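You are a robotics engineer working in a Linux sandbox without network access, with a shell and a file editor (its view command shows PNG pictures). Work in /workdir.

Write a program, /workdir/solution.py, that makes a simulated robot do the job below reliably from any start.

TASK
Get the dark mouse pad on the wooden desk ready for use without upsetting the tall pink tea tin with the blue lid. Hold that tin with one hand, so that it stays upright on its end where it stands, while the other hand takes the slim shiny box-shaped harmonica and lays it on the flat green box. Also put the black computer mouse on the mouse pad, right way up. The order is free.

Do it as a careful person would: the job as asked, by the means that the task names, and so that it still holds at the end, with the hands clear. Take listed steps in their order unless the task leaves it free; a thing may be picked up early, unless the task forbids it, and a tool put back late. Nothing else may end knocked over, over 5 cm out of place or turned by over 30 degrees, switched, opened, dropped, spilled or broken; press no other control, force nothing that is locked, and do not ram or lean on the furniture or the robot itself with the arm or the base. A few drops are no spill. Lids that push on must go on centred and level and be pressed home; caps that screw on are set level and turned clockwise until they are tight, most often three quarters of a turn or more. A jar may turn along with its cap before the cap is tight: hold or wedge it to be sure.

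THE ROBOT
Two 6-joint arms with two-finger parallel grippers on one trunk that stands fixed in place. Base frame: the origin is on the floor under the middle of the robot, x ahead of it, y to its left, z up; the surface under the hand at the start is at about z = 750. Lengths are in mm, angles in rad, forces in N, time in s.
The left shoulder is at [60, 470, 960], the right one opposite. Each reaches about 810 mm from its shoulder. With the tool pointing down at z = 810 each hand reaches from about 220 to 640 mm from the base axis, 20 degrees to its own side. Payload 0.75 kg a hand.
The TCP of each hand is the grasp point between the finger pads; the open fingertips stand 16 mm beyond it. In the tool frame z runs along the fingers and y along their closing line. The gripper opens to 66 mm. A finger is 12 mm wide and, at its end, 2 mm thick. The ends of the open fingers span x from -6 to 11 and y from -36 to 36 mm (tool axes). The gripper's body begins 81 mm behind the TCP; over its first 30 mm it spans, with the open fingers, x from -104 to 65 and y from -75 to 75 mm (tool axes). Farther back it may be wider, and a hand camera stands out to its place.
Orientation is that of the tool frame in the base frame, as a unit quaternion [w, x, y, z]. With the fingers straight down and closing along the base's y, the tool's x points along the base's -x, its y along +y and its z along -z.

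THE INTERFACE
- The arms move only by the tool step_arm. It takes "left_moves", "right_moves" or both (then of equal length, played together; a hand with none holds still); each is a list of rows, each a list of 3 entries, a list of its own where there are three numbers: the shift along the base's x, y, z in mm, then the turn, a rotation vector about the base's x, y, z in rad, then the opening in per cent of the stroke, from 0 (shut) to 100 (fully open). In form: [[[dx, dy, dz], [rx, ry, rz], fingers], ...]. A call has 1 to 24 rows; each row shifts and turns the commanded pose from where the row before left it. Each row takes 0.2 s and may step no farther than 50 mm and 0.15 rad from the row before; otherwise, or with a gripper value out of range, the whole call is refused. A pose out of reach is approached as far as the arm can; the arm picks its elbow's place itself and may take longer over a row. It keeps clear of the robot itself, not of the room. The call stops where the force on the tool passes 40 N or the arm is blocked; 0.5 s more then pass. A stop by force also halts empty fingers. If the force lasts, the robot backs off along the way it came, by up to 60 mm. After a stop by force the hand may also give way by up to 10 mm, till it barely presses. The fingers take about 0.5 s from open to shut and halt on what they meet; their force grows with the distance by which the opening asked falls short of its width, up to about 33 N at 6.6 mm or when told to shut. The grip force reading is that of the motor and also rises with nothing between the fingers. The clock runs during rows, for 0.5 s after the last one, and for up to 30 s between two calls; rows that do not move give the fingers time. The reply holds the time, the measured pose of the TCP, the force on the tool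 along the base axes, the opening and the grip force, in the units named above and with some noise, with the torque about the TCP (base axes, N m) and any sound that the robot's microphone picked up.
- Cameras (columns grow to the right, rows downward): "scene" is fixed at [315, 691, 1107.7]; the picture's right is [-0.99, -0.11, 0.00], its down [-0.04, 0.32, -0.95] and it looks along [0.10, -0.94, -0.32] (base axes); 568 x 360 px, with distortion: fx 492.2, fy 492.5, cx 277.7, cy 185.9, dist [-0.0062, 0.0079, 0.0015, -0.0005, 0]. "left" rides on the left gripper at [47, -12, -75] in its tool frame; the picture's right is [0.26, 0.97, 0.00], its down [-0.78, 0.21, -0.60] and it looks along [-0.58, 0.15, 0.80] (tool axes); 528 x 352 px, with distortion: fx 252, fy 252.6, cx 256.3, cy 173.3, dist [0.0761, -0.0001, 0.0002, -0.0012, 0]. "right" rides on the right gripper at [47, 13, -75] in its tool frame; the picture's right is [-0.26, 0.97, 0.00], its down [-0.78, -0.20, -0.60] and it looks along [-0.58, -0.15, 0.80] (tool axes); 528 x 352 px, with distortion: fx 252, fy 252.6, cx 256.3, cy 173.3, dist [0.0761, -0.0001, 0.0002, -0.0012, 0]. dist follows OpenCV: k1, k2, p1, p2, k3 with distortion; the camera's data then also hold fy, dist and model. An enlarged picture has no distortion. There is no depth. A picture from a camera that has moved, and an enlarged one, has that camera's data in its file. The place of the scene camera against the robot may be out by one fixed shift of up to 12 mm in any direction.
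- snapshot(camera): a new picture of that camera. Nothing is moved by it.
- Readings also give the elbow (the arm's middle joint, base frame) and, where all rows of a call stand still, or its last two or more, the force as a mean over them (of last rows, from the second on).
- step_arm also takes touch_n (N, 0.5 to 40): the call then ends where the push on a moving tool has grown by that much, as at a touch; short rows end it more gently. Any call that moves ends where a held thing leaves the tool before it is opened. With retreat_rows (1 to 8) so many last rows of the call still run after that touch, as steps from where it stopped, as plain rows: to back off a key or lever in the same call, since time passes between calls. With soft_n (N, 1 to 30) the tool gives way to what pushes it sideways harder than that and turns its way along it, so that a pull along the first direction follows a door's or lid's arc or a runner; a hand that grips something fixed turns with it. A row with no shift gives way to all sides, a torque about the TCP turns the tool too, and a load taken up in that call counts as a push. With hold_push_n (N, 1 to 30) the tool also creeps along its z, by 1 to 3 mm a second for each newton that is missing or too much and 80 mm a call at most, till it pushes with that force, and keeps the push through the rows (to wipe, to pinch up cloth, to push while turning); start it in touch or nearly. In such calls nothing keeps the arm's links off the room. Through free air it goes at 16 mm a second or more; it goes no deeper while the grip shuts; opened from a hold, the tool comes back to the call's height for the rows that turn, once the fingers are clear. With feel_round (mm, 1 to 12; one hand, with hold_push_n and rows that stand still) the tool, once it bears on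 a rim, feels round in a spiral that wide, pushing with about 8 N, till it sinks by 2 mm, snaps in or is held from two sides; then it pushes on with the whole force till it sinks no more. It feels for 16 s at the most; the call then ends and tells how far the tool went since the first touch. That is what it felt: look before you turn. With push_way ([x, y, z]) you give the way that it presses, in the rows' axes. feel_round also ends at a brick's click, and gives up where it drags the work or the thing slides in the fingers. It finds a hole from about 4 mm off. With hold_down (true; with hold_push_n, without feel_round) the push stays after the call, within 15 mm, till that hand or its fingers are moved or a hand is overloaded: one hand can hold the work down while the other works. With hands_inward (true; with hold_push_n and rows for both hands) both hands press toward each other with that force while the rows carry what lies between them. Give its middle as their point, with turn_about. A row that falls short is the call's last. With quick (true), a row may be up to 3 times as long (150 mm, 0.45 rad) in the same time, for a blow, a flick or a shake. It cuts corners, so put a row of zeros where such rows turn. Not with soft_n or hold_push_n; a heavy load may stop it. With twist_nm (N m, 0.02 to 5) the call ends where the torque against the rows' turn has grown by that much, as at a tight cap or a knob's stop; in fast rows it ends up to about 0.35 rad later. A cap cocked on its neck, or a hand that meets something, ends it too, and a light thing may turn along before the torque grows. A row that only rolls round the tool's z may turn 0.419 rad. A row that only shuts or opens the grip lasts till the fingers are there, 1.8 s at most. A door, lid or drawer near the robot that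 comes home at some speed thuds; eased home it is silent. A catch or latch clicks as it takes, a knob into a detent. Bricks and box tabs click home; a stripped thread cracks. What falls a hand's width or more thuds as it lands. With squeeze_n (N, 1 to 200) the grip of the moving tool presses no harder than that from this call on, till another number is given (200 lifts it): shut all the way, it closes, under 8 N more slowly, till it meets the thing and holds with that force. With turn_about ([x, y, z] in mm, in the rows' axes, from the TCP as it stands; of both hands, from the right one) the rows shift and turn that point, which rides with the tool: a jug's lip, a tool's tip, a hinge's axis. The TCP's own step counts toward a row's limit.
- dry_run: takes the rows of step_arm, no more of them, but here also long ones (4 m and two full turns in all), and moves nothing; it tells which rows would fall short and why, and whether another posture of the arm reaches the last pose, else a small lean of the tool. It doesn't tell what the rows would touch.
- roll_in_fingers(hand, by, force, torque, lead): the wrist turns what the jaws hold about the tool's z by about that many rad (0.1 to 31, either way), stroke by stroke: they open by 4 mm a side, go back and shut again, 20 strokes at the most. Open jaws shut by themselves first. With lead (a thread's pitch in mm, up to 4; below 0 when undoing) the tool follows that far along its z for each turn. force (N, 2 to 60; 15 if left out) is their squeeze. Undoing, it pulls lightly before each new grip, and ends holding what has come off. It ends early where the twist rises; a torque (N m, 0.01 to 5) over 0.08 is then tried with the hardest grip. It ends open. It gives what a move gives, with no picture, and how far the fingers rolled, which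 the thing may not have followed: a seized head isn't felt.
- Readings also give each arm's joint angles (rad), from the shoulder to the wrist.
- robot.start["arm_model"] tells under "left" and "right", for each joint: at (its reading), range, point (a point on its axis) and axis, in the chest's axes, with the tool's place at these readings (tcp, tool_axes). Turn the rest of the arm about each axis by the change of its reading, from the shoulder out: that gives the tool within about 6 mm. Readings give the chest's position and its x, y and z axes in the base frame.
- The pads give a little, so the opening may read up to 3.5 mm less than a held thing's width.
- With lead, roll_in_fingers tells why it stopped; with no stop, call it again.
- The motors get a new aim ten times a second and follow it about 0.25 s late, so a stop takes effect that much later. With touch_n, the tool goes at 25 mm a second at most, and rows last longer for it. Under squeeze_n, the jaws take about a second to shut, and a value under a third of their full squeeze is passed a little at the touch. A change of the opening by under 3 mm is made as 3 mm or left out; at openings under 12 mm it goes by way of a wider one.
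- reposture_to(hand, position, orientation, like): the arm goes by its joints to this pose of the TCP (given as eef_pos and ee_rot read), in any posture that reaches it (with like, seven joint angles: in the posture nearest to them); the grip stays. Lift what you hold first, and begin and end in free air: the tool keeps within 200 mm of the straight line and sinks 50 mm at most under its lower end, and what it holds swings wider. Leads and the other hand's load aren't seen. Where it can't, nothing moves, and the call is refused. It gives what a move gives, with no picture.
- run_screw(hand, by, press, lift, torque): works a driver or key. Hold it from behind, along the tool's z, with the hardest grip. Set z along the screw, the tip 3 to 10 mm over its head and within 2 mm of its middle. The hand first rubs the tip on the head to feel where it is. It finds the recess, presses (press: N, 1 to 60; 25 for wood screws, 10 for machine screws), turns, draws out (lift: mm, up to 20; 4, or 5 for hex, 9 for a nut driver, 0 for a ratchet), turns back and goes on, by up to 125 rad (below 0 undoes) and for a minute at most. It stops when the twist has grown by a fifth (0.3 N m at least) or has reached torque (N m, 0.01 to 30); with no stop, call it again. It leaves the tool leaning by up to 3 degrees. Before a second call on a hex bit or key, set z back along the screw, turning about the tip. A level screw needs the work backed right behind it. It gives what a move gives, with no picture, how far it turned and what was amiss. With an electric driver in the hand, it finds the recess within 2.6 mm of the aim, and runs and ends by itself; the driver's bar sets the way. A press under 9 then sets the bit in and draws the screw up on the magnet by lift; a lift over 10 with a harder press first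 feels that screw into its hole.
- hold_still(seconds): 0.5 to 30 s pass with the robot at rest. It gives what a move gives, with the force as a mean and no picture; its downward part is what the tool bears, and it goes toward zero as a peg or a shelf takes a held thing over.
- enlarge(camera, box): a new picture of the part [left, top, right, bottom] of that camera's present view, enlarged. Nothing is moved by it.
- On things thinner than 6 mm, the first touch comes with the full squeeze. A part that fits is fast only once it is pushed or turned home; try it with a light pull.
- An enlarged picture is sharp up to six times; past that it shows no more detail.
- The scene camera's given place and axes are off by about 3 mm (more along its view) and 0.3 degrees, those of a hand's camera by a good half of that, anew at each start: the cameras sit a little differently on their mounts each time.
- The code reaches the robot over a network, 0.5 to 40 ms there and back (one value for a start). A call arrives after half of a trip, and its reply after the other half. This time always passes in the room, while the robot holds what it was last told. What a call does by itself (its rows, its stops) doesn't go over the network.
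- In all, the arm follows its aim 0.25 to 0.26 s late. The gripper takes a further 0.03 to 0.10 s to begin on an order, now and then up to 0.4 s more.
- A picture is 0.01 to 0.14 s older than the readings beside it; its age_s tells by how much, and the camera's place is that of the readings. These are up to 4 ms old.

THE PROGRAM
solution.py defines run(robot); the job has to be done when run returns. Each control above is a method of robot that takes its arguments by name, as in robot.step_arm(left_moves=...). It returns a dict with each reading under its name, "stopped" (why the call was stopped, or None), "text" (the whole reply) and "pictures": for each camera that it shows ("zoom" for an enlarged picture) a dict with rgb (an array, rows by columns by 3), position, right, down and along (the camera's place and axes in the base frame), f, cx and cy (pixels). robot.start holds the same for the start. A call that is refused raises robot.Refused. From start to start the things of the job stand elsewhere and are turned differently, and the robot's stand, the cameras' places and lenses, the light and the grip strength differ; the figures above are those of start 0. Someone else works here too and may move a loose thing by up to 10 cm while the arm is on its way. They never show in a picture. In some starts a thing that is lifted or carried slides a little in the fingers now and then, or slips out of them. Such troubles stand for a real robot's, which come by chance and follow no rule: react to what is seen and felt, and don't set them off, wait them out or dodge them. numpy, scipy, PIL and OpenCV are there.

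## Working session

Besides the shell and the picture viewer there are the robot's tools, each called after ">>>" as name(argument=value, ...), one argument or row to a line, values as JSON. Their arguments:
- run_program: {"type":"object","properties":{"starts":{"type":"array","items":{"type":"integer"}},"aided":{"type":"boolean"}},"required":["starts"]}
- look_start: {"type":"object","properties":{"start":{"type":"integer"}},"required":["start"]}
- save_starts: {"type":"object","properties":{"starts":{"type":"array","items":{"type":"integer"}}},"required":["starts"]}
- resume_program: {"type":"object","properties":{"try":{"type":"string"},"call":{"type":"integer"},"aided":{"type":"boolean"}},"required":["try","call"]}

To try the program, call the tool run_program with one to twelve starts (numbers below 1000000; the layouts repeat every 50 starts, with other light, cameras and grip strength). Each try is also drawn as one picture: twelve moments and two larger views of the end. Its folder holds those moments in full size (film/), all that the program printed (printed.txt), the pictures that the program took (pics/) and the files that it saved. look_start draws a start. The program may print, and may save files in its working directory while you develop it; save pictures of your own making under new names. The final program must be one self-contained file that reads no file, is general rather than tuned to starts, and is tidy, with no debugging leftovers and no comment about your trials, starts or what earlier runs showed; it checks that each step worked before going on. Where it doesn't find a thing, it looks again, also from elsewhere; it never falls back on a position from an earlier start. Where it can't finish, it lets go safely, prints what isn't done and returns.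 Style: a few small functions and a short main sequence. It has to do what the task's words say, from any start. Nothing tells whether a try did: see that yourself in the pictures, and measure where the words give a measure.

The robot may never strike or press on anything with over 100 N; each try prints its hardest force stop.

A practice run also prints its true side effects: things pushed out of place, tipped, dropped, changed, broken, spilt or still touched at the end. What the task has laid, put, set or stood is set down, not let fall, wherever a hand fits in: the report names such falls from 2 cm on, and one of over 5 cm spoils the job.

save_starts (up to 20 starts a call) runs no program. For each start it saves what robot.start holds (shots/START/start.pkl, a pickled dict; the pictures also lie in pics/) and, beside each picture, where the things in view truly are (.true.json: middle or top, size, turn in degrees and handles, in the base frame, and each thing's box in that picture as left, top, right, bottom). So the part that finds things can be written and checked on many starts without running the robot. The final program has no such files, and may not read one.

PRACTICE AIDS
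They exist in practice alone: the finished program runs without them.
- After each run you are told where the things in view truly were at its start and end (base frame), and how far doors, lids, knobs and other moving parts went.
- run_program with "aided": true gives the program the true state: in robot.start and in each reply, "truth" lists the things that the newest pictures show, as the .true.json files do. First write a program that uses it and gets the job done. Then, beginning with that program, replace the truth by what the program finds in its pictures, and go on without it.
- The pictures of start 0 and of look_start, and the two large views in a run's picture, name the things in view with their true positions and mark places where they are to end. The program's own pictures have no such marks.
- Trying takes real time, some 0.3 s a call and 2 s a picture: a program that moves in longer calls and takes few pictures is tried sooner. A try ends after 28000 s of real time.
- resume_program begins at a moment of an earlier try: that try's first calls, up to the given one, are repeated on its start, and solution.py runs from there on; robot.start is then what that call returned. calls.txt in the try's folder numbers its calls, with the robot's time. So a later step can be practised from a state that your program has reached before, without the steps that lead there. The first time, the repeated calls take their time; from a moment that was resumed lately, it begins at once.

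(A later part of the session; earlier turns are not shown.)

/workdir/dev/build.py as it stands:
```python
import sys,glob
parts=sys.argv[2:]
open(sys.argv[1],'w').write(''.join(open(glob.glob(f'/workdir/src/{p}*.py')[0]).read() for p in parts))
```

```bash
cd /workdir; cat src/p1_geometry.py src/p2_arm.py
```

```text
"""Hold the tea tin while the harmonica goes onto the green box, then put the mouse on its pad.

Lengths are in mm and angles in rad. A thing's place is (x, y, z of its underside, yaw).
"""
from contextlib import suppress
from itertools import accumulate, product

import cv2
import numpy as np
from scipy.optimize import least_squares
from scipy.spatial.transform import Rotation

RNG = np.random.default_rng(0)
UP = np.array([0., 0, 1])


class Trouble(Exception):
    """A step could not be done."""


# ---------------------------------------------------------------- geometry

def rot(axis, angle):
    """Rotation matrices about the x, y or z axis (0, 1, 2)."""
    angle = np.asarray(angle, float)
    i, j = (axis + 1) % 3, (axis + 2) % 3
    R = np.zeros(angle.shape + (3, 3))
    R[..., axis, axis] = 1
    R[..., i, i] = R[..., j, j] = np.cos(angle)
    R[..., j, i], R[..., i, j] = np.sin(angle), -np.sin(angle)
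    return R


def turn(vector):
    return Rotation.from_rotvec(vector).as_matrix()


def turn_between(start, end):
    return Rotation.from_matrix(end @ start.T).as_rotvec()


def apply(R, v):
    return np.einsum('...ij,...j->...i', R, v)


def length(v):
    return np.sqrt(np.einsum('...i,...i', v, v))


def placed(points, place):
    """Points of a thing's own frame in the base frame."""
    return points @ rot(2, place[3]).T + place[:3]


def optimise(cost, low, high, first=1500, rounds=8):
    """Random search in a box for the row of least cost; cost takes many rows at once."""
    low, high = np.array(low, float), np.array(high, float)
    rows = RNG.uniform(low, high, (first, len(low)))
    costs = cost(rows)
    for spread in np.geomspace(.15, .015, rounds):
        best = np.argsort(costs)[:20]
        tries = np.repeat(rows[best], 12, 0)
        tries = np.clip(tries + RNG.normal(0, spread, tries.shape) * (high - low), low, high)
        rows, costs = np.vstack([rows[best], tries]), np.r_[costs[best], cost(tries)]
    return rows[np.argmin(costs)], costs.min()


# ---------------------------------------------------------------- the robot's build

SHOULDER = {'left': np.array([60., 470, 960]), 'right': np.array([60., -470, 960])}
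JOINT_SIGNS = {'left': np.array([-1, 1, 1, -1, 1, -1]), 'right': np.ones(6)}
UPPER_ARM, FOREARM, HAND = np.array([59.55, 0, 300]), 300., 199.7
JOINT_LOW = np.array([-2.9, -1.7, .65, -2.8, .2, -2.95])
JOINT_HIGH = np.array([2.9, 1.18, 3.0, 2.8, 2.12, 2.95])
FLANGE = rot(1, np.pi / 2)
DOWN = np.diag([-1., 1, -1])
STROKE = 66.
FINGERTIP = np.array([5., 0, 16])


def link_frames(side, q):
    """Axes and origin of upper arm, forearm, wrist, hand and tool for joint angles q."""
    upper = rot(2, q[..., 0]) @ rot(1, q[..., 1])
    elbow = SHOULDER[side] + upper @ UPPER_ARM
    fore = upper @ rot(1, q[..., 2] - np.pi / 2)
    wrist = elbow + FOREARM * fore[..., 0]
    rolled = fore @ rot(0, q[..., 3])
    bent = rolled @ rot(1, q[..., 4])
    tool = bent @ rot(0, q[..., 5]) @ FLANGE
    return [(upper, SHOULDER[side] + 0 * elbow), (fore, elbow), (rolled, wrist), (bent, wrist),
            (tool, wrist + HAND * tool[..., 2])]


def tool_pose(side, q):
    return link_frames(side, q)[-1]


def joints_for(side, R, p):
    """Joint angles for tool poses; a pose out of reach gives an elbow beyond its limit."""
    w = p - HAND * R[..., 2] - SHOULDER[side]
    upper, kink, far = length(UPPER_ARM), np.arctan2(UPPER_ARM[0], UPPER_ARM[2]), length(w)
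    at_shoulder = np.arccos(np.clip((upper**2 + far**2 - FOREARM**2) / (2 * upper * far), -1, 1))
    at_elbow = np.arccos(np.clip((upper**2 + FOREARM**2 - far**2) / (2 * upper * FOREARM), -1, 1))
    q1 = np.arctan2(w[..., 1], w[..., 0])
    q2 = np.arctan2(length(w[..., :2]), w[..., 2]) - at_shoulder - kink
    q3 = np.pi - at_elbow + kink - np.maximum(far - upper - FOREARM, 0) / 100
    M = np.swapaxes(rot(2, q1) @ rot(1, q2 + q3 - np.pi / 2), -1, -2) @ R @ FLANGE.T
    return np.stack([q1, q2, q3, np.arctan2(M[..., 1, 0], -M[..., 2, 0]),
                     np.arccos(np.clip(M[..., 0, 0], -1, 1)), np.arctan2(M[..., 0, 1], M[..., 0, 2])], -1)


def beads(link, start, end, radius, count):
    return [(link, *centre, radius) for centre in np.linspace(start, end, count)]


def arm_balls(opening):
    """Rows of (link, x, y, z, radius) that cover an arm; the last twelve are the ends of the fingers."""
    balls = (beads(0, (0, 0, 120), (0, 0, 300), 30, 5) + beads(0, (55, -24, 300), (55, 24, 300), 33, 2)
             + beads(1, (40, -12, 0), (40, 12, 0), 31, 2) + beads(1, (80, 0, 0), (200, 0, 0), 25, 5)
             + beads(2, (-75, 0, 0), (0, 0, 0), 34, 4) + beads(3, (25, 0, 12), (50, 0, 12), 35, 2)
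             + beads(4, (-5, 0, -120), (-50, 0, -122), 24, 3) + beads(4, (-87, -5, -120), (-87, 5, -120), 28, 2)
             + beads(4, (-8, -65, -88), (-8, 65, -88), 17, 6) + beads(4, (11, -65, -88), (11, 65, -88), 17, 6)
             + beads(4, (54, -12, -86), (54, 12, -86), 16, 2))
    for z, x, out, radius in ((-60, (-17, 19), 17, 14), (-40, (-11, 15), 16, 12), (-20, (-6, 12), 11, 9),
                              (-3, (0, 8), 6, 6), (12, (2, 8), 3, 4)):
        for y in (-opening / 2 - out, opening / 2 + out):
            balls += beads(4, (x[0], y, z), (x[1], y, z), radius, 2)
    return np.array(balls)


def ball_centres(side, q, balls):
    frames = link_frames(side, q)
    return np.concatenate([origin[..., None, :] + balls[balls[:, 0] == link, 1:4] @ np.swapaxes(R, -1, -2)
                           for link, (R, origin) in enumerate(frames)], -2)


# ---------------------------------------------------------------- the desk and its things

DESK, PAD_TOP, BOX_TOP = 750., 753., 761.
SIZE = {'pad': (270, 328, 3), 'box': (105, 105, 11), 'tin': (76, 76, 116),
        'harmonica': (102, 28, 21), 'mouse': (117, 63, 38)}

# The furniture to keep clear of, as blocks (two corners) and rods (two ends, radius), in the frame of the room,
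# which is where the survey finds the mouse pad.
BLOCKS = np.array([[(-177, -620, 0), (245, -343, 398)],      # computer case
                   [(170, -110, 125), (230, 455, 465)],      # monitor
                   [(125, -30, 455), (230, 390, 515)],       # its lamp
                   [(200, -110, 0), (400, 455, 150)],        # what stands under it
                   [(101, -310, 0), (245, -166, 5)],         # coaster
                   [(-50, 160, 0), (105, 490, 40)]], float)  # keyboard
RODS = [((222, -253, 0), (222, -253, 240), 42),              # bottle
        ((-204, 208, 250), (-222, 191, 170), 42),            # microphone
        ((-222, 191, 170), (-235, 183, 105), 26),            # its plug
        ((-187, 229, 155), (-146, 274, 155), 28),            # its boom
        ((-146, 274, 155), (92, 515, 250), 30),
        ((11, 430, 260), (77, 499, 300), 36),
        ((92, 515, 250), (234, 657, 65), 35)]
TRUNK = np.array([(-400, -900, 700), (175, 900, 835)], float)


def block_distance(points, low, high):
    beyond = np.maximum(low - points, points - high)
    return length(np.maximum(beyond, 0)) + np.minimum(beyond.max(-1), 0)


def rod_distance(points, start, end, radius):
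    way = np.subtract(end, start)
    share = np.clip((points - start) @ way / (way @ way), 0, 1)
    return length(points - start - share[..., None] * way) - radius


def thing_distance(points, name, place):
    half, rounding = np.array(SIZE[name]) / 2, min(SIZE[name]) / 6
    own = (points - place[:3]) @ rot(2, place[3]) - half * UP
    return block_distance(own, rounding - half, half - rounding) - rounding


def core(name):
    """Rows of (x, y, z, radius): balls along the middle of a thing that about fill it."""
    long, wide, high = SIZE[name]
    return np.array([(x, 0, high / 2, wide / 2) for x in np.linspace(wide - long, long - wide, 5) / 2])


def room_distance(points, places):
    """Distance from points to the furniture, the robot's trunk and the given things."""
    own = (points - places['room'][:3]) @ rot(2, places['room'][3])
    return np.min([block_distance(own, *block) for block in BLOCKS] + [rod_distance(own, *rod) for rod in RODS]
                  + [block_distance(points, *TRUNK)]
                  + [thing_distance(points, name, at) for name, at in places.items() if name not in ('room', 'pad')], 0)


# ---------------------------------------------------------------- moving an arm

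STILL = (0 * UP, 0 * UP)


def usual_errors(side):
    """Columns: usual errors of an arm. Those of the joints shift the tool (three) or turn it about the TCP (three)."""
    q = joints_for(side, DOWN, np.array([420, np.sign(SHOULDER[side][1]) * 130, 880]))
    (R, p), (moved_R, moved_p) = tool_pose(side, q), tool_pose(side, q + np.eye(6) / 1000)
    usual = np.diag(np.repeat([1, 1, .004, 1.5], 3))
    usual[:6, :6] = np.linalg.inv(1000 * np.c_[(moved_p - p) / 4, turn_between(R, moved_R) / .035].T)
    return usual


class Arm:
    """One arm. Its joint angles and poses are the readings corrected by the calibration."""
    SLACK = .021  # the shoulder's friction gives way only once the command leads it by this angle

    def __init__(self, robot, side):
        self.robot, self.side, self.reading, self.opening = robot, side, robot.start, STROKE
        self.error = np.zeros(12)  # joint offsets, then turn and shift of the camera on its mount
        self.usual, self.other, self.lead, self.bearing = usual_errors(side), None, 0, 0
        picture, (R, p) = robot.start['pictures'][side], self.pose()
        axes = np.array([picture['right'], picture['down'], picture['along']]).T
        self.mount = Rotation.from_matrix(R.T @ axes).as_matrix(), R.T @ (picture['position'] - p)

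    def read(self, name):
        return np.array(self.reading[f'{self.side}_{name}'])

    def read_joints(self):
        return np.delete(self.read('joint angles'), 2) * JOINT_SIGNS[self.side]

    def joints(self):
        return self.read_joints() + self.error[:6]

    def pose(self):
        return tool_pose(self.side, self.joints())

    def step(self, rows, **options):
        """Plays rows of (shift, turn); tells whether all of them ran.

        A stop takes the lead from both arms, so an arm that is to keep bearing down takes that up again.
        """
        if self.other.bearing and not self.other.lead:
            self.other.press(self.other.bearing)
        parts = [int(max(length(shift) / 48, length(spin) / .14)) + 1 for shift, spin in rows]
        rows = [[(shift / count).tolist(), (spin / count).tolist(), 100 * float(self.opening) / STROKE]
                for (shift, spin), count in zip(rows, parts) for _ in range(count)]
        for first in range(0, len(rows), 24):
            moves = {f'{self.side}_moves': rows[first:first + 24]}
            self.reading = self.other.reading = self.robot.step_arm(**moves, **options)
            if self.reading['stopped']:
                self.lead = self.other.lead = 0
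                return False
        return True

    def follow(self, path, pace=28):
        """Goes through a list of joint angles, by about pace mm a row; tells whether nothing stopped it."""
        q = densely(np.unwrap(np.vstack([self.joints(), *path]), axis=0), .002) - self.error[:6]
        leads = list(accumulate(8 * np.diff(q[:, 1]), lambda lead, more: np.clip(lead + more, -self.SLACK, self.SLACK),
                                initial=self.lead))
        q[:, 1] += leads
        self.lead = leads[-1]
        R, p = tool_pose(self.side, q)
        time = np.r_[0, np.cumsum(np.maximum(length(np.diff(p, axis=0)), 250 * np.abs(np.diff(q, axis=0)).sum(1)))]
        marks = np.abs(time - np.linspace(0, time[-1], int(time[-1] / pace) + 2)[:, None]).argmin(1)
        return self.step([(p[b] - p[a], turn_between(R[a], R[b])) for a, b in zip(marks, marks[1:])] + [STILL])

    def settle(self, R, p, within, pace=14):
        """Goes straight to a pose and makes up for what the soft joints leave short; tells whether it got there."""
        for _ in range(4):
            now_R, now_p = self.pose()
            if length(p - now_p) < within and length(turn_between(now_R, R)) < within / 75:
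                break
            if not self.follow([joints_for(self.side, R, np.linspace(now_p, p, 6)[1:])], pace):
                break
        return length(p - self.pose()[1]) < 2 * within

    def press(self, depth):
        """Bears down by the soft shoulder alone, about half a newton a millimetre; tells how far the tool sank."""
        q, p = self.joints(), self.pose()[1]
        q[1] += depth / length(p - SHOULDER[self.side])
        if self.follow([q], 3):
            self.lead += q[1] - self.joints()[1]
        return p[2] - self.pose()[1][2]

    def grip(self, opening, **options):
        self.opening = opening
        return self.step([STILL] * 3, **options)

    def clearance(self, q, places, opening=STROKE, other_q=None, low=False, load=()):
        """Room in mm round the arm and the balls of its load at q; below zero also where a joint is beyond its limit.

        With low, the ends of the fingers and the load may come down to the desk.
        """
        balls, other = np.vstack([arm_balls(opening), *load]), arm_balls(STROKE)
        centres = ball_centres(self.side, q, balls)
        others = ball_centres(self.other.side, self.other.joints() if other_q is None else other_q, other)
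        apart = np.sqrt(np.maximum((centres**2).sum(-1)[..., None] - 2 * centres @ others.T + (others**2).sum(-1), 0))
        gaps = np.minimum(room_distance(centres, places), (apart - other[:, 4]).min(-1) - 15) - balls[:, 4]
        above = (centres[..., 2] - balls[:, 4])[..., :-12 - len(load) if low else None] - PAD_TOP + 6
        joint_room = np.minimum(q - JOINT_LOW, JOINT_HIGH - q).min(-1)
        return np.minimum(np.minimum(gaps.min(-1), above.min(-1)), np.where(joint_room > 0, np.inf, 300 * joint_room))

    def travel(self, goal, places):
        """Goes round the obstacles to the joint angles goal; after a stop it first goes back a little."""
        for _ in range(3):
            way = route(self.joints(), goal, lambda q: self.clearance(q, places, self.opening))
            path = densely([self.joints(), *way], .03)
            if self.follow(path):
                return
            self.follow(path[length(path - self.joints()).argmin()::-1][:6], 14)
        raise Trouble(f'the {self.side} arm is blocked')


def densely(path, step):
    return np.vstack([np.linspace(a, b, int(np.abs(b - a).max() / step) + 2) for a, b in zip(path, path[1:])])


def route(start, goal, clearance):
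    """A short path in joint space, by two random trees; only its ends may pass close to things."""
    ends, spare = np.array([start, goal]), clearance(np.array([start, goal])) - 3

    def free_part(a, b):
        q = densely([a, b], .03)
        need = np.minimum(wanted, (spare + 40 * length(q[:, None] - ends)).min(1))
        return q[np.cumprod(clearance(q) >= need) > 0]

    def free(a, b):
        part = free_part(a, b)
        return len(part) and np.allclose(part[-1], b)

    wanted, trees = 30, [[[start]], [[goal]]]
    if free(start, goal):
        return [goal]
    for count in range(2400):
        wanted = 30 - count / 100
        tree, opposite = trees[count % 2], trees[1 - count % 2]
        aim = np.clip(start + (goal - start) * RNG.random() + RNG.normal(0, .5, 6), JOINT_LOW, JOINT_HIGH)
        branch = min(tree, key=lambda path: length(path[-1] - aim))
        part = free_part(branch[-1], aim)
        if len(part) > 2:
            tree.append(branch + [part[-2]])
            other = min(opposite, key=lambda path: length(path[-1] - part[-2]))
            if free(part[-2], other[-1]):
                path = densely((tree[-1] + other[::-1])[::-1 if count % 2 else 1], .1)
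                for _ in range(80):
                    a, b = sorted(RNG.choice(len(path), 2, replace=False))
                    if free(path[a], path[b]):
                        path[a:b + 1] = np.linspace(path[a], path[b], b + 1 - a)
                return path
    raise Trouble('there is no free way for the arm')
```

```bash
cd /workdir; cat src/p3_vision.py src/p4_survey.py
```

```text
# ---------------------------------------------------------------- finding things in pictures

def slab(name, corner, heights):
    """Corner points of a block with rounded upright edges."""
    angles = np.linspace(0, np.pi / 2, 5)
    quarter = np.array(SIZE[name][:2]) / 2 - corner + corner * np.c_[np.cos(angles), np.sin(angles)]
    return np.array([(sx * x, sy * y, z) for x, y in quarter for sx in (1, -1) for sy in (1, -1) for z in heights])


def mouse_shell():
    """Points on the mouse, front toward +x, from (x, half width, height) of its cross sections."""
    sections = [(-58.5, 4, 7), (-56, 12, 14), (-50, 20, 23), (-42, 25.3, 30), (-32, 28.5, 35), (-20, 29.8, 38),
                (-8, 29.5, 38), (8, 28.5, 37), (26, 27, 33), (44, 25.3, 26), (53, 24, 21), (58.5, 18, 15)]
    profile = [(1, .02), (1, .14), (.97, .45), (.85, .7), (.63, .9), (0, 1)]
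    return np.array([(x, side * y * half, z * top)
                     for x, half, top in sections for y, z in profile for side in (1, -1)])


# Of the harmonica only the top cover shows: its sides mirror what it lies on.
SHAPE = {'pad': slab('pad', 9, [2]), 'box': slab('box', 1, [0, 11]), 'tin': slab('tin', 15, [1, 115]),
         'harmonica': slab('harmonica', 1, [20]) * (.96, .9, 1), 'mouse': mouse_shell()}
RIM_HEIGHT = {'pad': 2, 'box': 9, 'tin': 112, 'harmonica': 20, 'mouse': 14}
# Weights on the logarithms of red, green and blue that make a thing stand out; some differ by what it lies on.
TINT = {'pad': (-1.3, 0, .2), 'box': (-2, 2, 0), 'tin': (-1, -1.5, 2.8), 'harmonica': (-1.7, -1.8, 3.7),
        'mouse': (-3.3, 0, 2.7)}
TINT_ON = {('mouse', DESK): (-1.5, 0, .7), ('harmonica', BOX_TOP): (0, -6, 5)}
FINGER = np.array([(x, y, z) for z, xs, ys in ((18, (-3, 12), (-1, 4)), (-58, (-30, 30), (0, 30)))
                   for x in xs for y in ys], float)


def sample(image, pixels):
    flat = pixels.reshape(len(pixels), -1, 2).astype(np.float32)
    return cv2.remap(image, flat, None, cv2.INTER_LINEAR).reshape(pixels.shape[:-1] + image.shape[2:])


class View:
    """A new picture from a hand's camera."""

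    def __init__(self, arm):
        picture = arm.robot.snapshot(camera=arm.side)['pictures'][arm.side]
        self.arm, self.q = arm, arm.read_joints()
        self.focal = np.array([picture['f'], picture.get('fy', picture['f'])])
        self.centre, self.distortion = [picture['cx'], picture['cy']], picture.get('dist', np.zeros(5))
        self.colour = np.log(cv2.GaussianBlur(picture['rgb'].astype(np.float32), (0, 0), .8) + 6)
        self.open = np.zeros(self.colour.shape[:2], np.float32)
        self.open[2:-2, 2:-2] = 1
        R, p = arm.pose()
        for side in (1, -1):
            finger = (FINGER + (0, arm.read('grip_width') / 2, 0)) * (1, side, 1)
            cv2.fillConvexPoly(self.open, cv2.convexHull(self.project(p + finger @ R.T).astype(np.int32)), 0)

    def camera(self, error=None):
        error = self.arm.error if error is None else error
        R, p = tool_pose(self.arm.side, self.q + error[:6])
        return R @ turn(error[6:9]) @ self.arm.mount[0], p + R @ (self.arm.mount[1] + error[9:])

    def project(self, points, error=None):
        R, eye = self.camera(error)
        ahead = (points - eye) @ R
        flat = ahead[..., :2] / np.maximum(ahead[..., 2:], 1)
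        square = np.minimum((flat**2).sum(-1, keepdims=True), 2)
        return flat * (1 + self.distortion[0] * square + self.distortion[1] * square**2) * self.focal + self.centre

    def shows(self, points, blockers):
        """Which points are in the picture and hidden neither by the fingers nor by the blockers."""
        seen = sample(self.open, self.project(points)) > .99
        if blockers:
            rays = points + np.geomspace(.01, .9, 14)[:, None, None] * (self.camera()[1] - points)
            seen &= room_distance(rays, blockers).min(0) > 2
        return seen

    def tinted(self, name, height):
        return self.colour @ np.float32(TINT_ON.get((name, height), TINT[name]))


def rim(flat, points, spacing):
    """Evenly spaced points round the hull of flat, with the hull's outward normals there."""
    hull = cv2.convexHull(flat.astype(np.float32), returnPoints=False).ravel()
    hull = np.r_[hull, hull[0]]
    sides = np.diff(flat[hull], axis=0)
    run = np.r_[0, np.cumsum(length(sides))]
    at = np.linspace(0, run[-1], int(np.clip(run[-1] / spacing, 24, 160)), endpoint=False)
    along = sides[np.searchsorted(run, at, 'right') - 1]
    return (np.array([np.interp(at, run, column) for column in points[hull].T]).T,
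            along[:, ::-1] * (1, -1) / length(along)[:, None])


class Outline:
    """The visible outline of a thing in a view, and the contrast across it when moved out by OFFSETS pixels."""
    OFFSETS = np.arange(-50, 50.1, .5)

    def __init__(self, view, name, place, places):
        R, eye = view.camera()
        ahead = (placed(SHAPE[name], place) - eye) @ R
        points, normals = rim(view.focal * ahead[:, :2] / np.maximum(ahead[:, 2:], 1), SHAPE[name], 5)
        blockers = {other: at for other, at in places.items() if other != name}
        seen = view.shows(placed(points, place), blockers) & (ahead[:, 2].min() > 20)
        self.view, self.name, self.place = view, name, place.copy()
        self.points, self.normals, self.share = points[seen], normals[seen], seen.mean()
        self.pixels = view.project(placed(self.points, place))
        if seen.any():
            lines = self.pixels[:, None] + self.OFFSETS[:, None] * self.normals[:, None]
            tint, clear = sample(view.tinted(name, place[2]), lines), sample(view.open, lines) > .99
            step = (np.roll(tint, 3, 1) - np.roll(tint, -3, 1)) * np.roll(clear, 3, 1) * np.roll(clear, -3, 1)
            self.contrast = np.tanh(step / .5)

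    def shift(self, place, error=None):
        """How many pixels outward the outline of a thing at place lies."""
        return ((self.view.project(placed(self.points, place), error) - self.pixels) * self.normals).sum(-1)

    def edges(self, around, window):
        """The likeliest edge near the given offsets, and its strength."""
        weighted = self.contrast * np.exp(-.5 * ((self.OFFSETS - around[:, None]) / window)**2)
        return self.OFFSETS[weighted.argmax(1)], np.maximum(weighted.max(1), 0)


def outlines(name, place, views, places):
    return [line for line in (Outline(view, name, place, places) for view in views) if line.share > .12]


def best_move(lines, steps, span):
    """The sum of steps, up to span times each, that gives the outlines most contrast; and that contrast.

    A step is a change of place (four numbers) and of the arm's errors (twelve).
    """
    slopes = np.vstack([np.array([line.shift(line.place + step[:4], line.view.arm.error + step[4:])
                                  for step in steps]).T for line in lines])
    contrast = cv2.GaussianBlur(np.vstack([line.contrast for line in lines]), (31, 1), .5 + span / 5)

    def cost(moves):
        columns = (moves @ slopes.T - Outline.OFFSETS[0]) * 2
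        return -sample(contrast, np.dstack(np.broadcast_arrays(columns, np.arange(len(slopes))))).mean(1)

    move, least = optimise(cost, [-span] * len(steps), [span] * len(steps), *{3: (800, 4), 5: (4000, 8)}[len(steps)])
    return move @ steps, -least


def fit(name, place, views, places, reach):
    """Moves place by up to about reach mm to where the outline has most contrast; gives it and that contrast."""
    steps = np.eye(16)[[0, 1, 3]] * [[1], [1], [1.6 / SIZE[name][0]]]
    for span in (reach, reach / 3, 2):
        lines = outlines(name, place, views, places)
        if not lines:
            return place, 0
        move, quality = best_move(lines, steps, span)
        place = place + move[:4]
    return place, quality


def candidates(name, height, views, middle, half):
    """The likeliest places of a thing in a patch of desk, from the views laid flat at the height of its rim."""
    cell = 6 if name == 'pad' else 3
    border = int(length(np.array(SIZE[name][:2])) / 2 / cell) + 2
    axes = [m + cell * np.arange(-int(h / cell) - border, int(h / cell) + border + 1) for m, h in zip(middle, half)]
    grid = np.stack(np.meshgrid(*axes, [height + RIM_HEIGHT[name]], indexing='ij'), -1)[:, :, 0]
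    total, count = 0, .5
    for view in views:
        pixels = view.project(grid)
        seen = cv2.erode(np.uint8(sample(view.open, pixels) > .99), np.ones((5, 5)))
        slope = np.array(np.gradient(cv2.GaussianBlur(sample(view.tinted(name, height), pixels), (0, 0), .7)))
        total, count = total + seen * slope / np.hypot(np.hypot(*slope), .15), count + seen
    slope = np.array([cv2.GaussianBlur(part / count, (0, 0), 1) for part in total])
    points, normals = rim(SHAPE[name][:, :2], SHAPE[name], 2 * cell)
    yaws = np.radians({'pad': np.arange(-9, 10, 3), 'box': np.arange(0, 90, 5), 'tin': np.arange(0, 90, 8),
                       'harmonica': np.arange(0, 180, 6), 'mouse': np.arange(0, 360, 8)}[name])
    rows, columns = np.array(grid.shape[:2]) - 2 * border
    score = np.zeros((len(yaws), rows, columns))
    for layer, R in zip(score, rot(2, yaws)):
        for (i, j), normal in zip(np.rint((points @ R.T)[:, :2] / cell).astype(int) + border, normals @ R[:2, :2].T):
            layer -= np.tensordot(normal, slope[:, i:i + rows, j:j + columns], 1)
    found = []
    for _ in range(4):
        k, i, j = np.unravel_index(score.argmax(), score.shape)
        found.append(np.array([axes[0][i + border], axes[1][j + border], height, yaws[k]]))
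        score[:, max(i - 6, 0):i + 7, max(j - 6, 0):j + 7] = -np.inf
    return found


def landmarks(views, places):
    return [line for name in ('pad', 'tin') if name in places for line in outlines(name, places[name], views, places)]


def align(views, places, span, loose=False):
    """Roughly fits the landmarks to the views by a turn of the hand and, if loose, a shift of the pad."""
    arm, lines = views[0].arm, landmarks(views, places)
    steps = np.r_[np.c_[np.zeros((3, 4)), arm.usual.T[3:6] / 14], np.eye(16)[:2 * loose]]
    move = best_move(lines, steps, span)[0] if lines else np.zeros(16)
    return move[:4], arm.error + move[4:]


def calibrate(arms, views, places):
    """Fits the arms' errors and the places of pad and tin to their edges in all views, of which the last is new."""
    rough = align(views[-1:], places, 40)[1]
    for window in (5, 3, 1.5):
        lines = landmarks(views, places)
        edges = [line.edges(line.shift(line.place, rough if window == 5 and line.view is views[-1] else None), window)
                 for line in lines]

        def unpack(v):
            return ({arm: arm.usual @ part for arm, part in zip(arms, np.split(v[:24], 2))},
                    {name: places[name] + (x, y, 0, yaw / 100)
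                     for name, (x, y, yaw) in zip(('pad', 'tin'), np.split(v[24:], 2)) if name in places})

        def misfit(v):
            errors, moved = unpack(v)
            gaps = [(line.shift(moved[line.name], errors[line.view.arm]) - offset) * strength
                    for line, (offset, strength) in zip(lines, edges)]
            gaps = np.concatenate([[], *gaps])
            return np.r_[gaps / (1 + (gaps / window * 2)**2)**.25 / 1.5, v[:24], v[24:] / 100, moved['pad'][3] / .02]

        first = np.concatenate([np.linalg.solve(arm.usual, arm.error) for arm in arms] + [np.zeros(6)])
        errors, moved = unpack(least_squares(misfit, first, max_nfev=12).x)
        arms[0].error, arms[1].error = errors.values()
        places.update(moved, room=moved['pad'])


# ---------------------------------------------------------------- looking

def aimed(azimuth, lean, roll):
    """Tool axes that lean from straight down toward an azimuth and are rolled about the vertical."""
    return rot(2, azimuth) @ rot(1, -lean) @ rot(2, roll - azimuth) @ DOWN


def viewpoint(arm, target, distance, wrist_roll, places):
    """Joint angles from which the camera sees target over the fingers, as steeply as may be."""
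    sight = arm.mount[0] @ [0, -.33, .94]
    blockers = {name: at for name, at in places.items() if name == 'room' or length(at[:2] - target[:2]) > 40}

    def joints(v):
        R = aimed(v[:, 0], v[:, 1], v[:, 2])
        eye = target - (R @ sight) * v[:, 3:]
        return joints_for(arm.side, R, eye - R @ arm.mount[1]), eye

    def cost(v):
        q, eye = joints(v)
        hidden = np.minimum(room_distance(np.linspace(eye, target, 10)[:-1], blockers).min(0) - 25, 0)
        return (np.minimum(arm.clearance(q, places) - 35, 0)**2 / 10 + 10 * np.maximum(.85 - q[:, 2], 0)
                + hidden**2 / 100 + 12 * (1 - (eye[:, 2] - target[2]) / v[:, 3])
                + ((v[:, 3] - distance) / 60)**2 + 2 * (q[:, 5] - wrist_roll)**2)

    best, _ = optimise(cost, [-4, 0, -4, .7 * distance], [4, 1, 4, 1.3 * distance])
    return joints(best[None])[0][0]


LOOKOUT = np.array([255., -75, 1110])  # over the robot's own trunk
REST = {'left': np.array([.2, -.7, 2.1, 0, 1.6, 0]), 'right': np.array([1., -.6, 2.1, 0, 1.6, 0])}
# Views of the pad, by point looked at (pad's frame), distance and roll of the wrist.
SURVEY = {'right': [((0, -40), 400, 1.4), ((-60, -230), 330, .6), ((20, -40), 330, -.6), ((0, -20), 400, -1.7),
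                    ((0, -200), 280, -2.6)],
          'left': [((0, 0), 400, 0), ((0, 20), 360, 1.5), ((0, 0), 330, -1.5)]}
PLAINLY_SEEN = {'pad': .4, 'box': .6, 'tin': .5, 'harmonica': .5, 'mouse': .38}


class Desk:
    """What the robot knows of the desk: where the things are, and the views that show them there."""

    def __init__(self, robot):
        self.left, self.right = Arm(robot, 'left'), Arm(robot, 'right')
        self.left.other, self.right.other = self.right, self.left
        self.places, self.views = {}, []

    def without(self, *names):
        return {name: at for name, at in self.places.items() if name not in names}

    def height_under(self, name, xy):
        """The height of the surface that a thing at xy rests on."""
        for below, top in (('box', BOX_TOP), ('pad', PAD_TOP)):
            if name not in (below, 'pad') and below in self.places:
                if thing_distance(np.r_[xy, top - 1], below, self.places[below]) < 0:
                    return top
        return DESK

    def rest(self, arm):
        arm.travel(REST[arm.side], self.places)

    def suppose_pad(self, place):
        """Calibrates the right arm on a supposed pad; gives how well the views agree, the places and the errors."""
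        places, self.right.error = {'pad': place}, np.zeros(12)
        for span in (45, 15):
            shift, self.right.error = align(self.views, places, span, loose=True)
            places['pad'] = places['pad'] + shift
        calibrate([self.left, self.right], self.views, places)
        share = np.mean([Outline(view, 'pad', places['pad'], places).share for view in self.views])
        quality = fit('pad', places['pad'], self.views, places, 2)[1]
        note('pad', places['pad'], quality, share, length(self.right.error[:6]) / .05)
        return quality * min(share / .5, 1), places, self.right.error

    def find_pad(self):
        for way in (.6, .8, .4):
            self.views, self.right.error = [], np.zeros(12)
            for lean, roll in ((.3, 0), (.15, -.45), (.15, .5)):
                self.right.follow([joints_for('right', aimed(way, lean, way + roll), LOOKOUT)])
                self.views.append(View(self.right))
            found = map(self.suppose_pad, candidates('pad', DESK, self.views, (530, 110), (130, 190)))
            quality, places, error = max(found, key=lambda entry: entry[0])
            if quality > .62:
                self.places, self.right.error = places, error
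                return
        raise Trouble('the mouse pad is not to be seen')

    def look_at(self, arm, target, distance, wrist_roll):
        arm.travel(viewpoint(arm, target, distance, wrist_roll, self.places), self.places)
        if not arm.opening:
            arm.grip(STROKE)
        return View(arm)

    def plausible(self, name, place):
        """A thing is in no other, and is not the stripe that is printed on the box."""
        rest = self.without(name)
        inside = name != 'pad' and room_distance(placed(core(name)[:, :3], place), rest).min() < 0
        stripe = place[2] >= BOX_TOP and abs(np.sin(2 * (place[3] - rest['box'][3]))) < .3
        return not (inside or stripe)

    def search(self, name, views):
        """Searches the pad and the desk beside it, favouring the last known place; tells whether the thing was seen."""
        found, rest = [], self.without(name)
        for at in candidates(name, PAD_TOP, views, self.places['room'][:2] + (-45, -85), (190, 250)):
            at[2] = self.height_under(name, at[:2])
            for heading in (0, np.pi) if name == 'mouse' else (0,):
                place, quality = fit(name, at + (0, 0, 0, heading), views, rest, 10)
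                quality *= min(sum(line.share for line in outlines(name, place, views, rest)) / 1.5, 1)
                if quality > PLAINLY_SEEN[name] and self.plausible(name, place):
                    found.append((quality - length(place[:2] - self.places.get(name, place)[:2]) / 800, place))
        if found:
            self.places[name] = max(found, key=lambda entry: entry[0])[1]
        note(f'search {name}', self.places.get(name), [round(float(f[0]), 2) for f in found])
        return bool(found)

    def survey(self):
        """Finds the pad, calibrates both arms on it and finds the things."""
        self.find_pad()
        for arm in (self.right, self.left):
            self.search('tin', self.views)
            self.rest(arm.other)
            for spot, distance, wrist_roll in SURVEY[arm.side]:
                self.views.append(self.look_at(arm, placed(np.r_[spot, 0.], self.places['pad']), distance, wrist_roll))
                calibrate([self.left, self.right], self.views, self.places)
        for name in ('tin', 'box', 'mouse', 'harmonica'):
            if not self.search(name, self.views):
                self.find_again(name, self.right)

    def find_again(self, name, arm):
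        """Looks for a thing afresh, first where it was last, then over the whole desk."""
        spots = [placed(np.r_[spot, 0.], self.places['room']) for spot in ((0, -20), (-50, -230))] * 2
        if name in self.places:
            spots = [self.places[name][:3]] * 2 + spots
        views = []
        for count, spot in enumerate(spots):
            views.append(self.look_at(arm, spot, 320, (-.8, .8, -2, 2)[count % 4]))
            if count % 2 and self.search(name, views):
                return
        raise Trouble(f'the {name} is not to be seen')

    def still_there(self, name, view):
        """Whether a close view shows the thing about where it was; if so, refines that across the line of sight."""
        before = self.places[name]
        place, quality = fit(name, before, [view], self.places, 14)
        move, sight = place - before, before[:3] - view.camera()[1]
        move[:2] -= sight[:2] * (move[:3] @ sight) / (sight @ sight)
        note(f'close {name}', place - before, move[:2], quality, Outline(view, name, before, self.places).share)
        if quality < PLAINLY_SEEN[name] or length(move[:2]) > 12 or abs(move[3]) * SIZE[name][0] > 27:
            return False
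        self.places[name] = before + move
        return True

    def locate(self, name, arm):
        """Looks at a thing that has been moved, or searches for it if it is not where it should be."""
        self.places[name][2] = self.height_under(name, self.places[name][:2])
        view = self.look_at(arm, self.places[name][:3], max(280, 1.4 * SIZE[name][0]), arm.joints()[5])
        if not self.still_there(name, view):
            self.find_again(name, arm)
```

```bash
cd /workdir/dev; cat pc.py; cat p2.py; cat final.py; cat ../src/x0_log.py
```

```text
import sys; sys.path.insert(0,'/workdir')
from feas3 import *
def parts(d,name,along,travel,w):
    arm=d.right; place=d.places[name]; body=arm_balls(0)[:-20]; w=w[None]
    way=[pushed(name,place,along,s*travel) for s in (0,.3,.6,1)]; ahead=np.sign(travel)*rot(2,way[2][3])[:,1]
    poses=[push_pose(name,place,along,travel,w,*st) for st in ((0,1,45),(0,1),(.3,),(.6,),(1,))]
    q,(R,p)=np.stack([joints_for('right',*x) for x in poses]),poses[0]
    B=arm_balls(0); C=ball_centres('right',q,B)[:,0]
    room=(room_distance(C,{'room':d.places['room']})-B[:,4]); th=np.min([thing_distance(C,k,d.places[k]) for k in ('box','harmonica') if k in d.places],0)-B[:,4]
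    return 'room',room.min(1).round(),B[room.min(0).argmin(),0],'things',th.min(1).round(),'q3 %.2f'%q[...,2].min(),'oh %.2f'%overhang(R,ahead)[0]
n,place,opts=eval(sys.argv[1])
d=desk_of(n); d.places['harmonica']=d.places['box']+(0,0,11,.785); name='mouse'
if place: d.places[name]=np.r_[place[:2],750,place[2]]
pitch=least_pitch(d,name); print('pitch',pitch)
for along,travel in opts:
    t=time.time(); w,c=plan_push(d,d.right,name,d.places[name],along,travel); t1=time.time()
    after=pushed(name,d.places[name],along,travel); v,g=plan_grasp(d,name,after,pitch,(600,5)); t2=time.time()
    print('  ',along,travel,'free',np.round([free_room(d,name,pushed(name,d.places[name],along,s*travel)) for s in (0,.3,.6,1)]),'%.0f'%c,w,*(parts(d,name,along,travel,w) if w is not None else []),'->',after[[0,1,3]],'%.0f'%g,'(%.1f %.1f s)'%(t1-t,t2-t1))
import sys; sys.path.insert(0,'/workdir')
from feas3 import *
S.note=print
def go(n,place=None):
    d=desk_of(n); d.places['harmonica']=d.places['box']+(0,0,11,.785); name='mouse'
    if place is not None: d.places[name]=np.array(place,float)
    for _ in range(4):
        t=time.time(); pitch=least_pitch(d,name); v,c=plan_grasp(d,name,d.places[name],pitch); print(n,d.places[name],'grasp %.0f'%c,flush=True)
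        if c<7: break
        b=best_push(d,d.right,name,pitch,hardship(c)+20*(c>30)); print('   %.0fs'%(time.time()-t))
        if not b: break
        d.places[name]=pushed(name,d.places[name],*b[:2])
for a in sys.argv[1:]:
    a=eval(a); go(*a) if isinstance(a,tuple) else go(a)
import glob,re
s=''.join(open(glob.glob(f'/workdir/src/{p}*.py')[0]).read() for p in('p1','p2','p3','p4','p5'))
s=''.join(l for l in s.splitlines(True) if not l.strip().startswith('note('))
a='''    best, least = optimise(cost, [0, .5, -.8, -1], [3.99, .85, .8, 1], 2500)
    return best
'''
assert a in s; s=s.replace(a,'''    return optimise(cost, [0, .5, -.8, -1], [3.99, .85, .8, 1], 2500)[0]
''')
assert 'note(' not in s
open('/workdir/solution.py','w').write(s); compile(s,'s','exec')
print(len(s.splitlines()),'lines; long:',[(i+1,len(l)) for i,l in enumerate(s.splitlines()) if len(l)>120])


# ---- development log
import pickle, time
np.set_printoptions(precision=2, suppress=True, linewidth=200)
LOG = {'views': [], 'notes': []}
def note(*a):
    LOG['notes'].append((len(LOG['views']), a)); open('notes.txt', 'a').write(' '.join(['[%d]' % len(LOG['views'])] + [('%.2f' % x if isinstance(x, (float, np.floating)) else str(x)) for x in a]) + '\n')
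_init = View.__init__
def _logged(self, arm):
    robot = arm.robot; got = {}
    class Tap:
        def snapshot(s, camera):
            got['r'] = robot.snapshot(camera=camera); return got['r']
    arm.robot = Tap(); _init(self, arm); arm.robot = robot
    LOG['views'].append((arm.side, arm.read_joints(), arm.other.read_joints(), float(arm.read('grip_width')), got['r']['pictures'][arm.side]))
    LOG.setdefault('state', []).append(({k: v.copy() for k, v in LOG['desk'].places.items()}, arm.error.copy(), got['r'].get('truth'), arm.reading['t']))
View.__init__ = _logged
_step = Arm.step
def _logstep(self, rows, **o):
    before = tool_pose(self.side, self.read_joints()); ok = _step(self, rows, **o); r = self.reading
    T = {t['name']: (t.get('centre', t.get('top')), t.get('yaw'), t.get('tilt')) for t in r.get('truth') or [] if t['name'] in ('tea tin', 'harmonica', 'wireless mouse', 'green string box', 'mouse pad')}
    T.update({t['name']: t['now'] for t in r.get('truth') or [] if abs(t.get('now', 0)) > .05})
    LOG.setdefault('steps', []).append(dict(side=self.side, t=r['t'], n=len(rows), shift=np.sum([a for a, b in rows], 0), spin=np.sum([b for a, b in rows], 0), before=before, after=tool_pose(self.side, self.read_joints()), pose=self.pose(), opening=self.opening, o=o, truth=T, views=len(LOG['views']),
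        r={k: v for k, v in r.items() if k not in ('text', 'truth', 'pictures')}))
    if not ok: note('STOP', self.side, self.reading['t'], self.reading['stopped'][:100], self.read('wrist_force'), self.joints())
    return ok
Arm.step = _logstep
_dinit = Desk.__init__
def _d(self, robot):
    _dinit(self, robot); LOG['desk'] = self
Desk.__init__ = _d
_run = run
def run(robot):
    try: _run(robot)
    except Trouble as e: print('TROUBLE', e); LOG['trouble'] = e
    finally:
        d = LOG['desk']
        pickle.dump((robot.start, None, None, LOG['views']), open('log.pkl', 'wb'))
        pickle.dump(LOG.get('steps'), open('steps.pkl', 'wb'))
        pickle.dump((LOG.get('state'), d.places, d.left.error, d.right.error), open('state.pkl', 'wb'))
```

```bash
cd /workdir/dev; export OMP_NUM_THREADS=1 OPENBLAS_NUM_THREADS=1; python build.py ../solution.py p1 p2 p3 p4 p5 x0 2>&1 | tail -1; cd /workdir; python dev/build.py solution.py p1 p2 p3 p4 p5 x0; cd dev; for a in "46,None,[(-14,90),(-14,54),(-14,70),(-14,110)]" "48,None,[(-14,54),(-14,70),(-14,38),(-14,90)]" "34,None,[(-42,-70),(-42,-54),(-42,-90)]" "11,None,[(-14,54),(-14,70)]"; do echo "== $a"; timeout 200 python pc.py "$a"; done
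```

```text
== 46,None,[(-14,90),(-14,54),(-14,70),(-14,110)]
pitch 0.7499965541442697
   -14 90 free [21. 26. 19.  6.] 84 [-0.28  0.95  3.96 29.    3.23] room [-0.  1.  4.  7. 17.] 1.0 things [80. 50. 34. 17.  7.] q3 0.79 oh 1.46 -> [528.03 -89.95   1.1 ] 178 (2.1 0.5 s)
   -14 54 free [21. 28. 25. 19.] 44 [-0.24  1.08 -0.21 29.    5.2 ] room [ 3.  3. 12. 15. 18.] 1.0 things [84. 60. 40. 25.  7.] q3 0.85 oh 1.27 -> [ 558.95 -103.5     1.31] 391 (2.1 0.6 s)
   -14 70 free [21. 28. 23. 14.] 59 [-0.22  1.05  0.84 29.    3.44] room [ 3.  4. 14. 27. 40.] 1.0 things [82. 61. 37. 20.  8.] q3 0.84 oh 1.49 -> [544.95 -98.3    1.21] 272 (2.0 0.6 s)
   -14 110 free [21. 25. 15. -6.] 73 [-0.27  1.02 -0.54 28.94  3.  ] room [ 2.  3. 19. 24. 41.] 1.0 things [89. 63. 29.  8.  3.] q3 0.80 oh 1.30 -> [511.94 -79.59   0.98] 69 (2.0 0.5 s)
== 48,None,[(-14,54),(-14,70),(-14,38),(-14,90)]
pitch 0.7457600949885056
   -14 54 free [19. 18. 18.  9.] 44 [-0.33  0.93  2.15 29.    3.24] room [ 5.  6. 11. 19. 28.] 1.0 things [58. 29. 21. 16.  9.] q3 0.79 oh 1.44 -> [ 546.41 -122.53    1.43] 368 (2.0 0.6 s)
   -14 70 free [19. 18. 18. -3.] 44 [-0.38  0.84  0.02 28.71  3.16] room [ 1.  1.  6. 10. 12.] 1.0 things [67. 32. 13.  6.  4.] q3 0.71 oh 1.10 -> [ 531.87 -119.08    1.33] 283 (2.0 0.6 s)
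   -14 38 free [19. 18. 18. 19.] 45 [-0.32  0.93  2.14 29.    3.24] room [ 5.  6.  9. 14. 22.] 1.0 things [59. 28. 21. 17. 13.] q3 0.80 oh 1.45 -> [ 561.09 -124.61    1.52] 549 (2.0 0.5 s)
   -14 90 free [ 19.  18.   9. -17.] 44 [-0.38  0.83 -0.13 29.    3.1 ] room [ 0.  1.  9. 10. 16.] 1.0 things [69. 33. 11.  6.  5.] q3 0.72 oh 1.06 -> [ 514.06 -112.85    1.22] 261 (2.0 0.5 s)
== 34,None,[(-42,-70),(-42,-54),(-42,-90)]
pitch 0.5482229635996029
   -42 -70 free [11. 25. 23. 16.] 48 [-0.22  0.96 -0.21 20.78  3.9 ] room [ 3.  1. 16. 27. 38.] 1.0 things [71. 43. 32. 19.  6.] q3 0.79 oh 1.18 -> [ 529.3  -131.5     5.32] 39 (2.0 0.6 s)
   -42 -54 free [11. 23. 25. 20.] 34 [-0.22  0.96 -0.19 20.69  3.05] room [ 4.  2. 14. 23. 32.] 1.0 things [70. 41. 32. 24. 10.] q3 0.81 oh 1.17 -> [ 536.41 -125.12    5.15] 367 (2.0 0.6 s)
   -42 -90 free [11. 26. 20. 10.] 85 [-0.23  0.92  4.   21.    3.7 ] room [ 1. -1. 18. 30. 31.] 1.0 things [56. 15.  5.  4.  2.] q3 0.80 oh 1.40 -> [ 521.74 -141.24    5.53] 2 (2.0 0.5 s)
== 11,None,[(-14,54),(-14,70)]
pitch 0.357514681759306
   -14 54 free [13. 13. 10.  4.] 12 [-0.34  0.88 -0.23 29.    4.68] room [ 8.  7. 16. 25. 36.] 1.0 things [134. 115.  94.  78.  58.] q3 1.19 oh 1.06 -> [ 506.83 -138.36    1.32] 66 (1.9 0.6 s)
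   -14 70 free [13. 12.  7. -1.] 14 [-0.33  0.91 -0.26 29.    5.58] room [ 9.  7. 20. 30. 42.] 1.0 things [134. 116.  89.  69.  43.] q3 1.20 oh 1.09 -> [ 492.74 -133.41    1.23] 43 (2.0 0.6 s)
```

```bash
cd /workdir/dev; export OMP_NUM_THREADS=1 OPENBLAS_NUM_THREADS=1; time timeout 560 python p2.py 46 2>&1 | tail -20
```

```text
46 [ 608.   -111.    750.      1.62] grasp 969
shove (42, -22, array([-0.09,  0.68,  3.07,  9.06,  9.93])) 80.80760624727392
   252s
46 [ 619.98 -114.55  750.      1.39] grasp 976
shove None 94.4884382121526
   135s
real	6m27.759s
user	5m49.608s
sys	0m36.385s
```

```bash
cd /workdir; diff old/src_045/p5_skills.py src/p5_skills.py; diff old/src_045/p2_arm.py src/p2_arm.py; ls runs | tail -30
```

```text
94c94
< # The range of a grasp (the camera's side, pitch, roll, skew, place along the thing), and its usual spread.
---
> # A grasp is the camera's side, then pitch, roll, skew and place along the thing, with these bounds and usual spreads.
96,97c96,97
< GRASPS = {'harmonica': ([-1, -1.1, -.45, -.7, -40], [1, 1.1, .45, .7, 40], [np.inf, .7, .3, .5, 28]),
<           'mouse': ([-1, -1, -.15, -.02, -12.5], [1, 1, .02, .02, 35], [np.inf, .6, .08, .25, 13])}
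---
> GRASPS = {'harmonica': ([-1.1, -.45, -.7, -40], [1.1, .45, .7, 40], [.7, .3, .5, 28]),
>           'mouse': ([-1, -.15, -.02, -12.5], [1, .02, .02, 35], [.6, .08, .25, 13])}
137c137
< def plan_grasp(desk, name, place, pitch=0, effort=(3000, 8), **options):
---
> def plan_grasp(desk, name, place, pitch=0, effort=(3000, 8), flips=(-1, 1), **options):
139a140
>     low, high = [min(flips), *low], [max(flips), *high]
149c150
<                 + (np.maximum(pitch - np.abs(v[:, 1]), 0) / .04)**2 + ((v / usual)**2).sum(1))
---
>                 + (np.maximum(pitch - np.abs(v[:, 1]), 0) / .04)**2 + ((v[:, 1:] / usual)**2).sum(1))
215c216
<     hand, rest = arm_balls(0)[arm_balls(0)[:, 0] == 4], desk.without(name)
---
>     balls, rest = arm_balls(0), desk.without(name)
225,227c226,228
<         centres = ball_centres(arm.side, q[1:], hand)
<         from_body = np.min([thing_distance(now, name, at) - hand[:, 4] for now, at in zip(centres, way)], 0)[:, :-20]
<         from_rest = (room_distance(centres, rest) - hand[:, 4]).min((0, 2))
---
>         centres = ball_centres(arm.side, q, balls)
>         from_body = np.min([thing_distance(now, name, at) for now, at in zip(centres[1:], way)], 0) - balls[:, 4]
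>         short = (np.where(balls[:, 0] == 4, 8, 5) + balls[:, 4] - room_distance(centres, rest)).max((0, 2))
230c231
<                 + np.maximum(8 - from_body.min(1), 0)**2 / 8 + np.maximum(8 - from_rest, 0)**2
---
>                 + np.maximum(8 - from_body[:, :-20].min(1), 0)**2 / 8 + np.maximum(short, 0)**2
287d287
<     arm.load = NO_LOAD
333a334,343
> def best_to_carry(desk, name, grasps):
>     """Of some grasps and their costs, the one that is best with the way to the goal counted in."""
>     totals = [(cost + Load(desk, name, v, grasp_pose(name, desk.places[name], v)).cost / 2, v)
>               for v, cost in grasps if cost < 30]
>     note('options', totals)
>     if not totals:
>         raise Trouble(f'the {name} lies where the hand cannot take it')
>     return min(totals, key=lambda entry: entry[0])[1]
> 
> 
337,338c347,349
<     v, cost = plan_grasp(desk, name, desk.places[name], pitch)
<     note('grasp', name, pitch, v, cost)
---
>     grasps = [plan_grasp(desk, name, desk.places[name], pitch, flips=[flip]) for flip in (-1, 1)]
>     cost = min(cost for _, cost in grasps)
>     note('grasp', name, pitch, cost)
341,343c352,353
<     if cost > 30:
<         raise Trouble(f'the {name} lies where the hand cannot take it')
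<     return Load(desk, name, v) if grasp(desk, name, v) else None
---
>     v = best_to_carry(desk, name, grasps)
>     return Load(desk, name, v, desk.right.pose()) if grasp(desk, name, v) else None
352c362
<     """A thing in the right hand, which has squared it up. Its place has a fifth number: its roll."""
---
>     """A thing that the right hand has taken in a pose and squared up. Its place has a fifth number: its roll."""
354c364
<     def __init__(self, desk, name, v):
---
>     def __init__(self, desk, name, v, pose):
356c366
<         (R, p), held = self.arm.pose(), np.array([v[4], 0, SIZE[name][2] / 2])
---
>         (R, p), held = pose, np.array([v[4], 0, SIZE[name][2] / 2])
359,360c369
<         self.arm.load = np.array([(4, *(ball[:3] - self.p) @ self.R, ball[3]) for ball in core(name)])
<         del desk.places[name]
---
>         self.way, self.cost = self.plan(self.place(pose))
362,363c371,372
<     def place(self):
<         R, p = self.arm.pose()
---
>     def place(self, pose=None):
>         R, p = pose or self.arm.pose()
371,375c380,387
<     def plan(self):
<         """A low way over the desk to a free spot of the goal (on the box: along a diagonal)."""
<         goal, start = GOAL[self.name], self.place()
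<         rest, opening = self.desk.without(goal), OPENING[self.name]
<         start[2] = CARRY_HEIGHT
---
>     def plan(self, start):
>         """A low way over the desk to a free spot of the goal (on the box: along a diagonal), and its cost."""
>         goal, start[2] = GOAL[self.name], CARRY_HEIGHT
>         balls = [(4, *(ball[:3] - self.p) @ self.R, ball[3]) for ball in core(self.name)]
> 
>         def tight(q, wanted):
>             rest = self.desk.without(self.name, goal)
>             return crowding(self.arm, q, rest, wanted, opening=OPENING[self.name], load=balls)
385,388c397,398
<             q = self.joints(way)
<             return (crowding(self.arm, q[1:2], rest, 8, opening=opening)
<                     + crowding(self.arm, q[2:], rest, 16, opening=opening)
<                     + crowding(self.arm, q[-1:], rest, 35, opening=opening) / 20 + (np.diff(q, axis=0)**2).sum((0, 2))
---
>             q = np.unwrap(self.joints(way), axis=0)
>             return (tight(q[1:2], 8) + tight(q[2:], 16) + tight(q[-1:], 35) / 20 + (np.diff(q, axis=0)**2).sum((0, 2))
394,396c404
<         if least > 60:
<             raise Trouble(f'there is no way for the {self.name} to the {goal}')
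<         return ways(best[None])[:, 0]
---
>         return ways(best[None])[:, 0], least
400,401c408
<         way = self.plan()
<         for stretch, pace in ((way[:1], 8), (way[1:6], 18), (way[6:-1], 18)):
---
>         for stretch, pace in ((self.way[:1], 8), (self.way[1:6], 18), (self.way[6:-1], 18)):
407c414
<         return way[-1]
---
>         return self.way[-1]
409c416
<     def set_down(self, spot=None):
---
>     def set_down(self, spot):
423,431d429
< def deliver(load):
<     """Carries a load to its goal and sets it down, also if there turns out to be no way."""
<     spot = None
<     try:
<         spot = load.carry()
<     finally:
<         load.set_down(spot)
< 
< 
446c444
<             deliver(load)
---
>             load.set_down(load.carry() if load.cost < 60 else None)
6d5
< NO_LOAD = np.zeros((0, 5))
25c24
<         self.usual, self.other, self.lead, self.bearing, self.load = usual_errors(side), None, 0, 0, NO_LOAD
---
>         self.usual, self.other, self.lead, self.bearing = usual_errors(side), None, 0, 0
62c61
<         q = densely(np.vstack([self.joints(), *path]), .002) - self.error[:6]
---
>         q = densely(np.unwrap(np.vstack([self.joints(), *path]), axis=0), .002) - self.error[:6]
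94,95c93,94
<     def clearance(self, q, places, opening=STROKE, other_q=None, low=False):
<         """Room in mm round the arm and its load at q; below zero also where a joint is beyond its limit.
---
>     def clearance(self, q, places, opening=STROKE, other_q=None, low=False, load=()):
>         """Room in mm round the arm and the balls of its load at q; below zero also where a joint is beyond its limit.
99c98
<         balls, other = np.vstack([arm_balls(opening), self.load]), arm_balls(STROKE)
---
>         balls, other = np.vstack([arm_balls(opening), *load]), arm_balls(STROKE)
104c103
<         above = (centres[..., 2] - balls[:, 4])[..., :-12 - len(self.load) if low else None] - PAD_TOP + 6
---
>         above = (centres[..., 2] - balls[:, 4])[..., :-12 - len(load) if low else None] - PAD_TOP + 6
039_start48
040_start46
041_start46
042_start46
042_start48
042_start96
042_start98
043_start11
043_start34
043_start46
043_start48
044_start120
044_start63
044_start68
044_start77
044_start85
044_start99
046_start150196
046_start161651
046_start271948
046_start33475
046_start37811
046_start407888
046_start466480
046_start600859
046_start663132
046_start686029
046_start686427
046_start708137
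047_start271948
```

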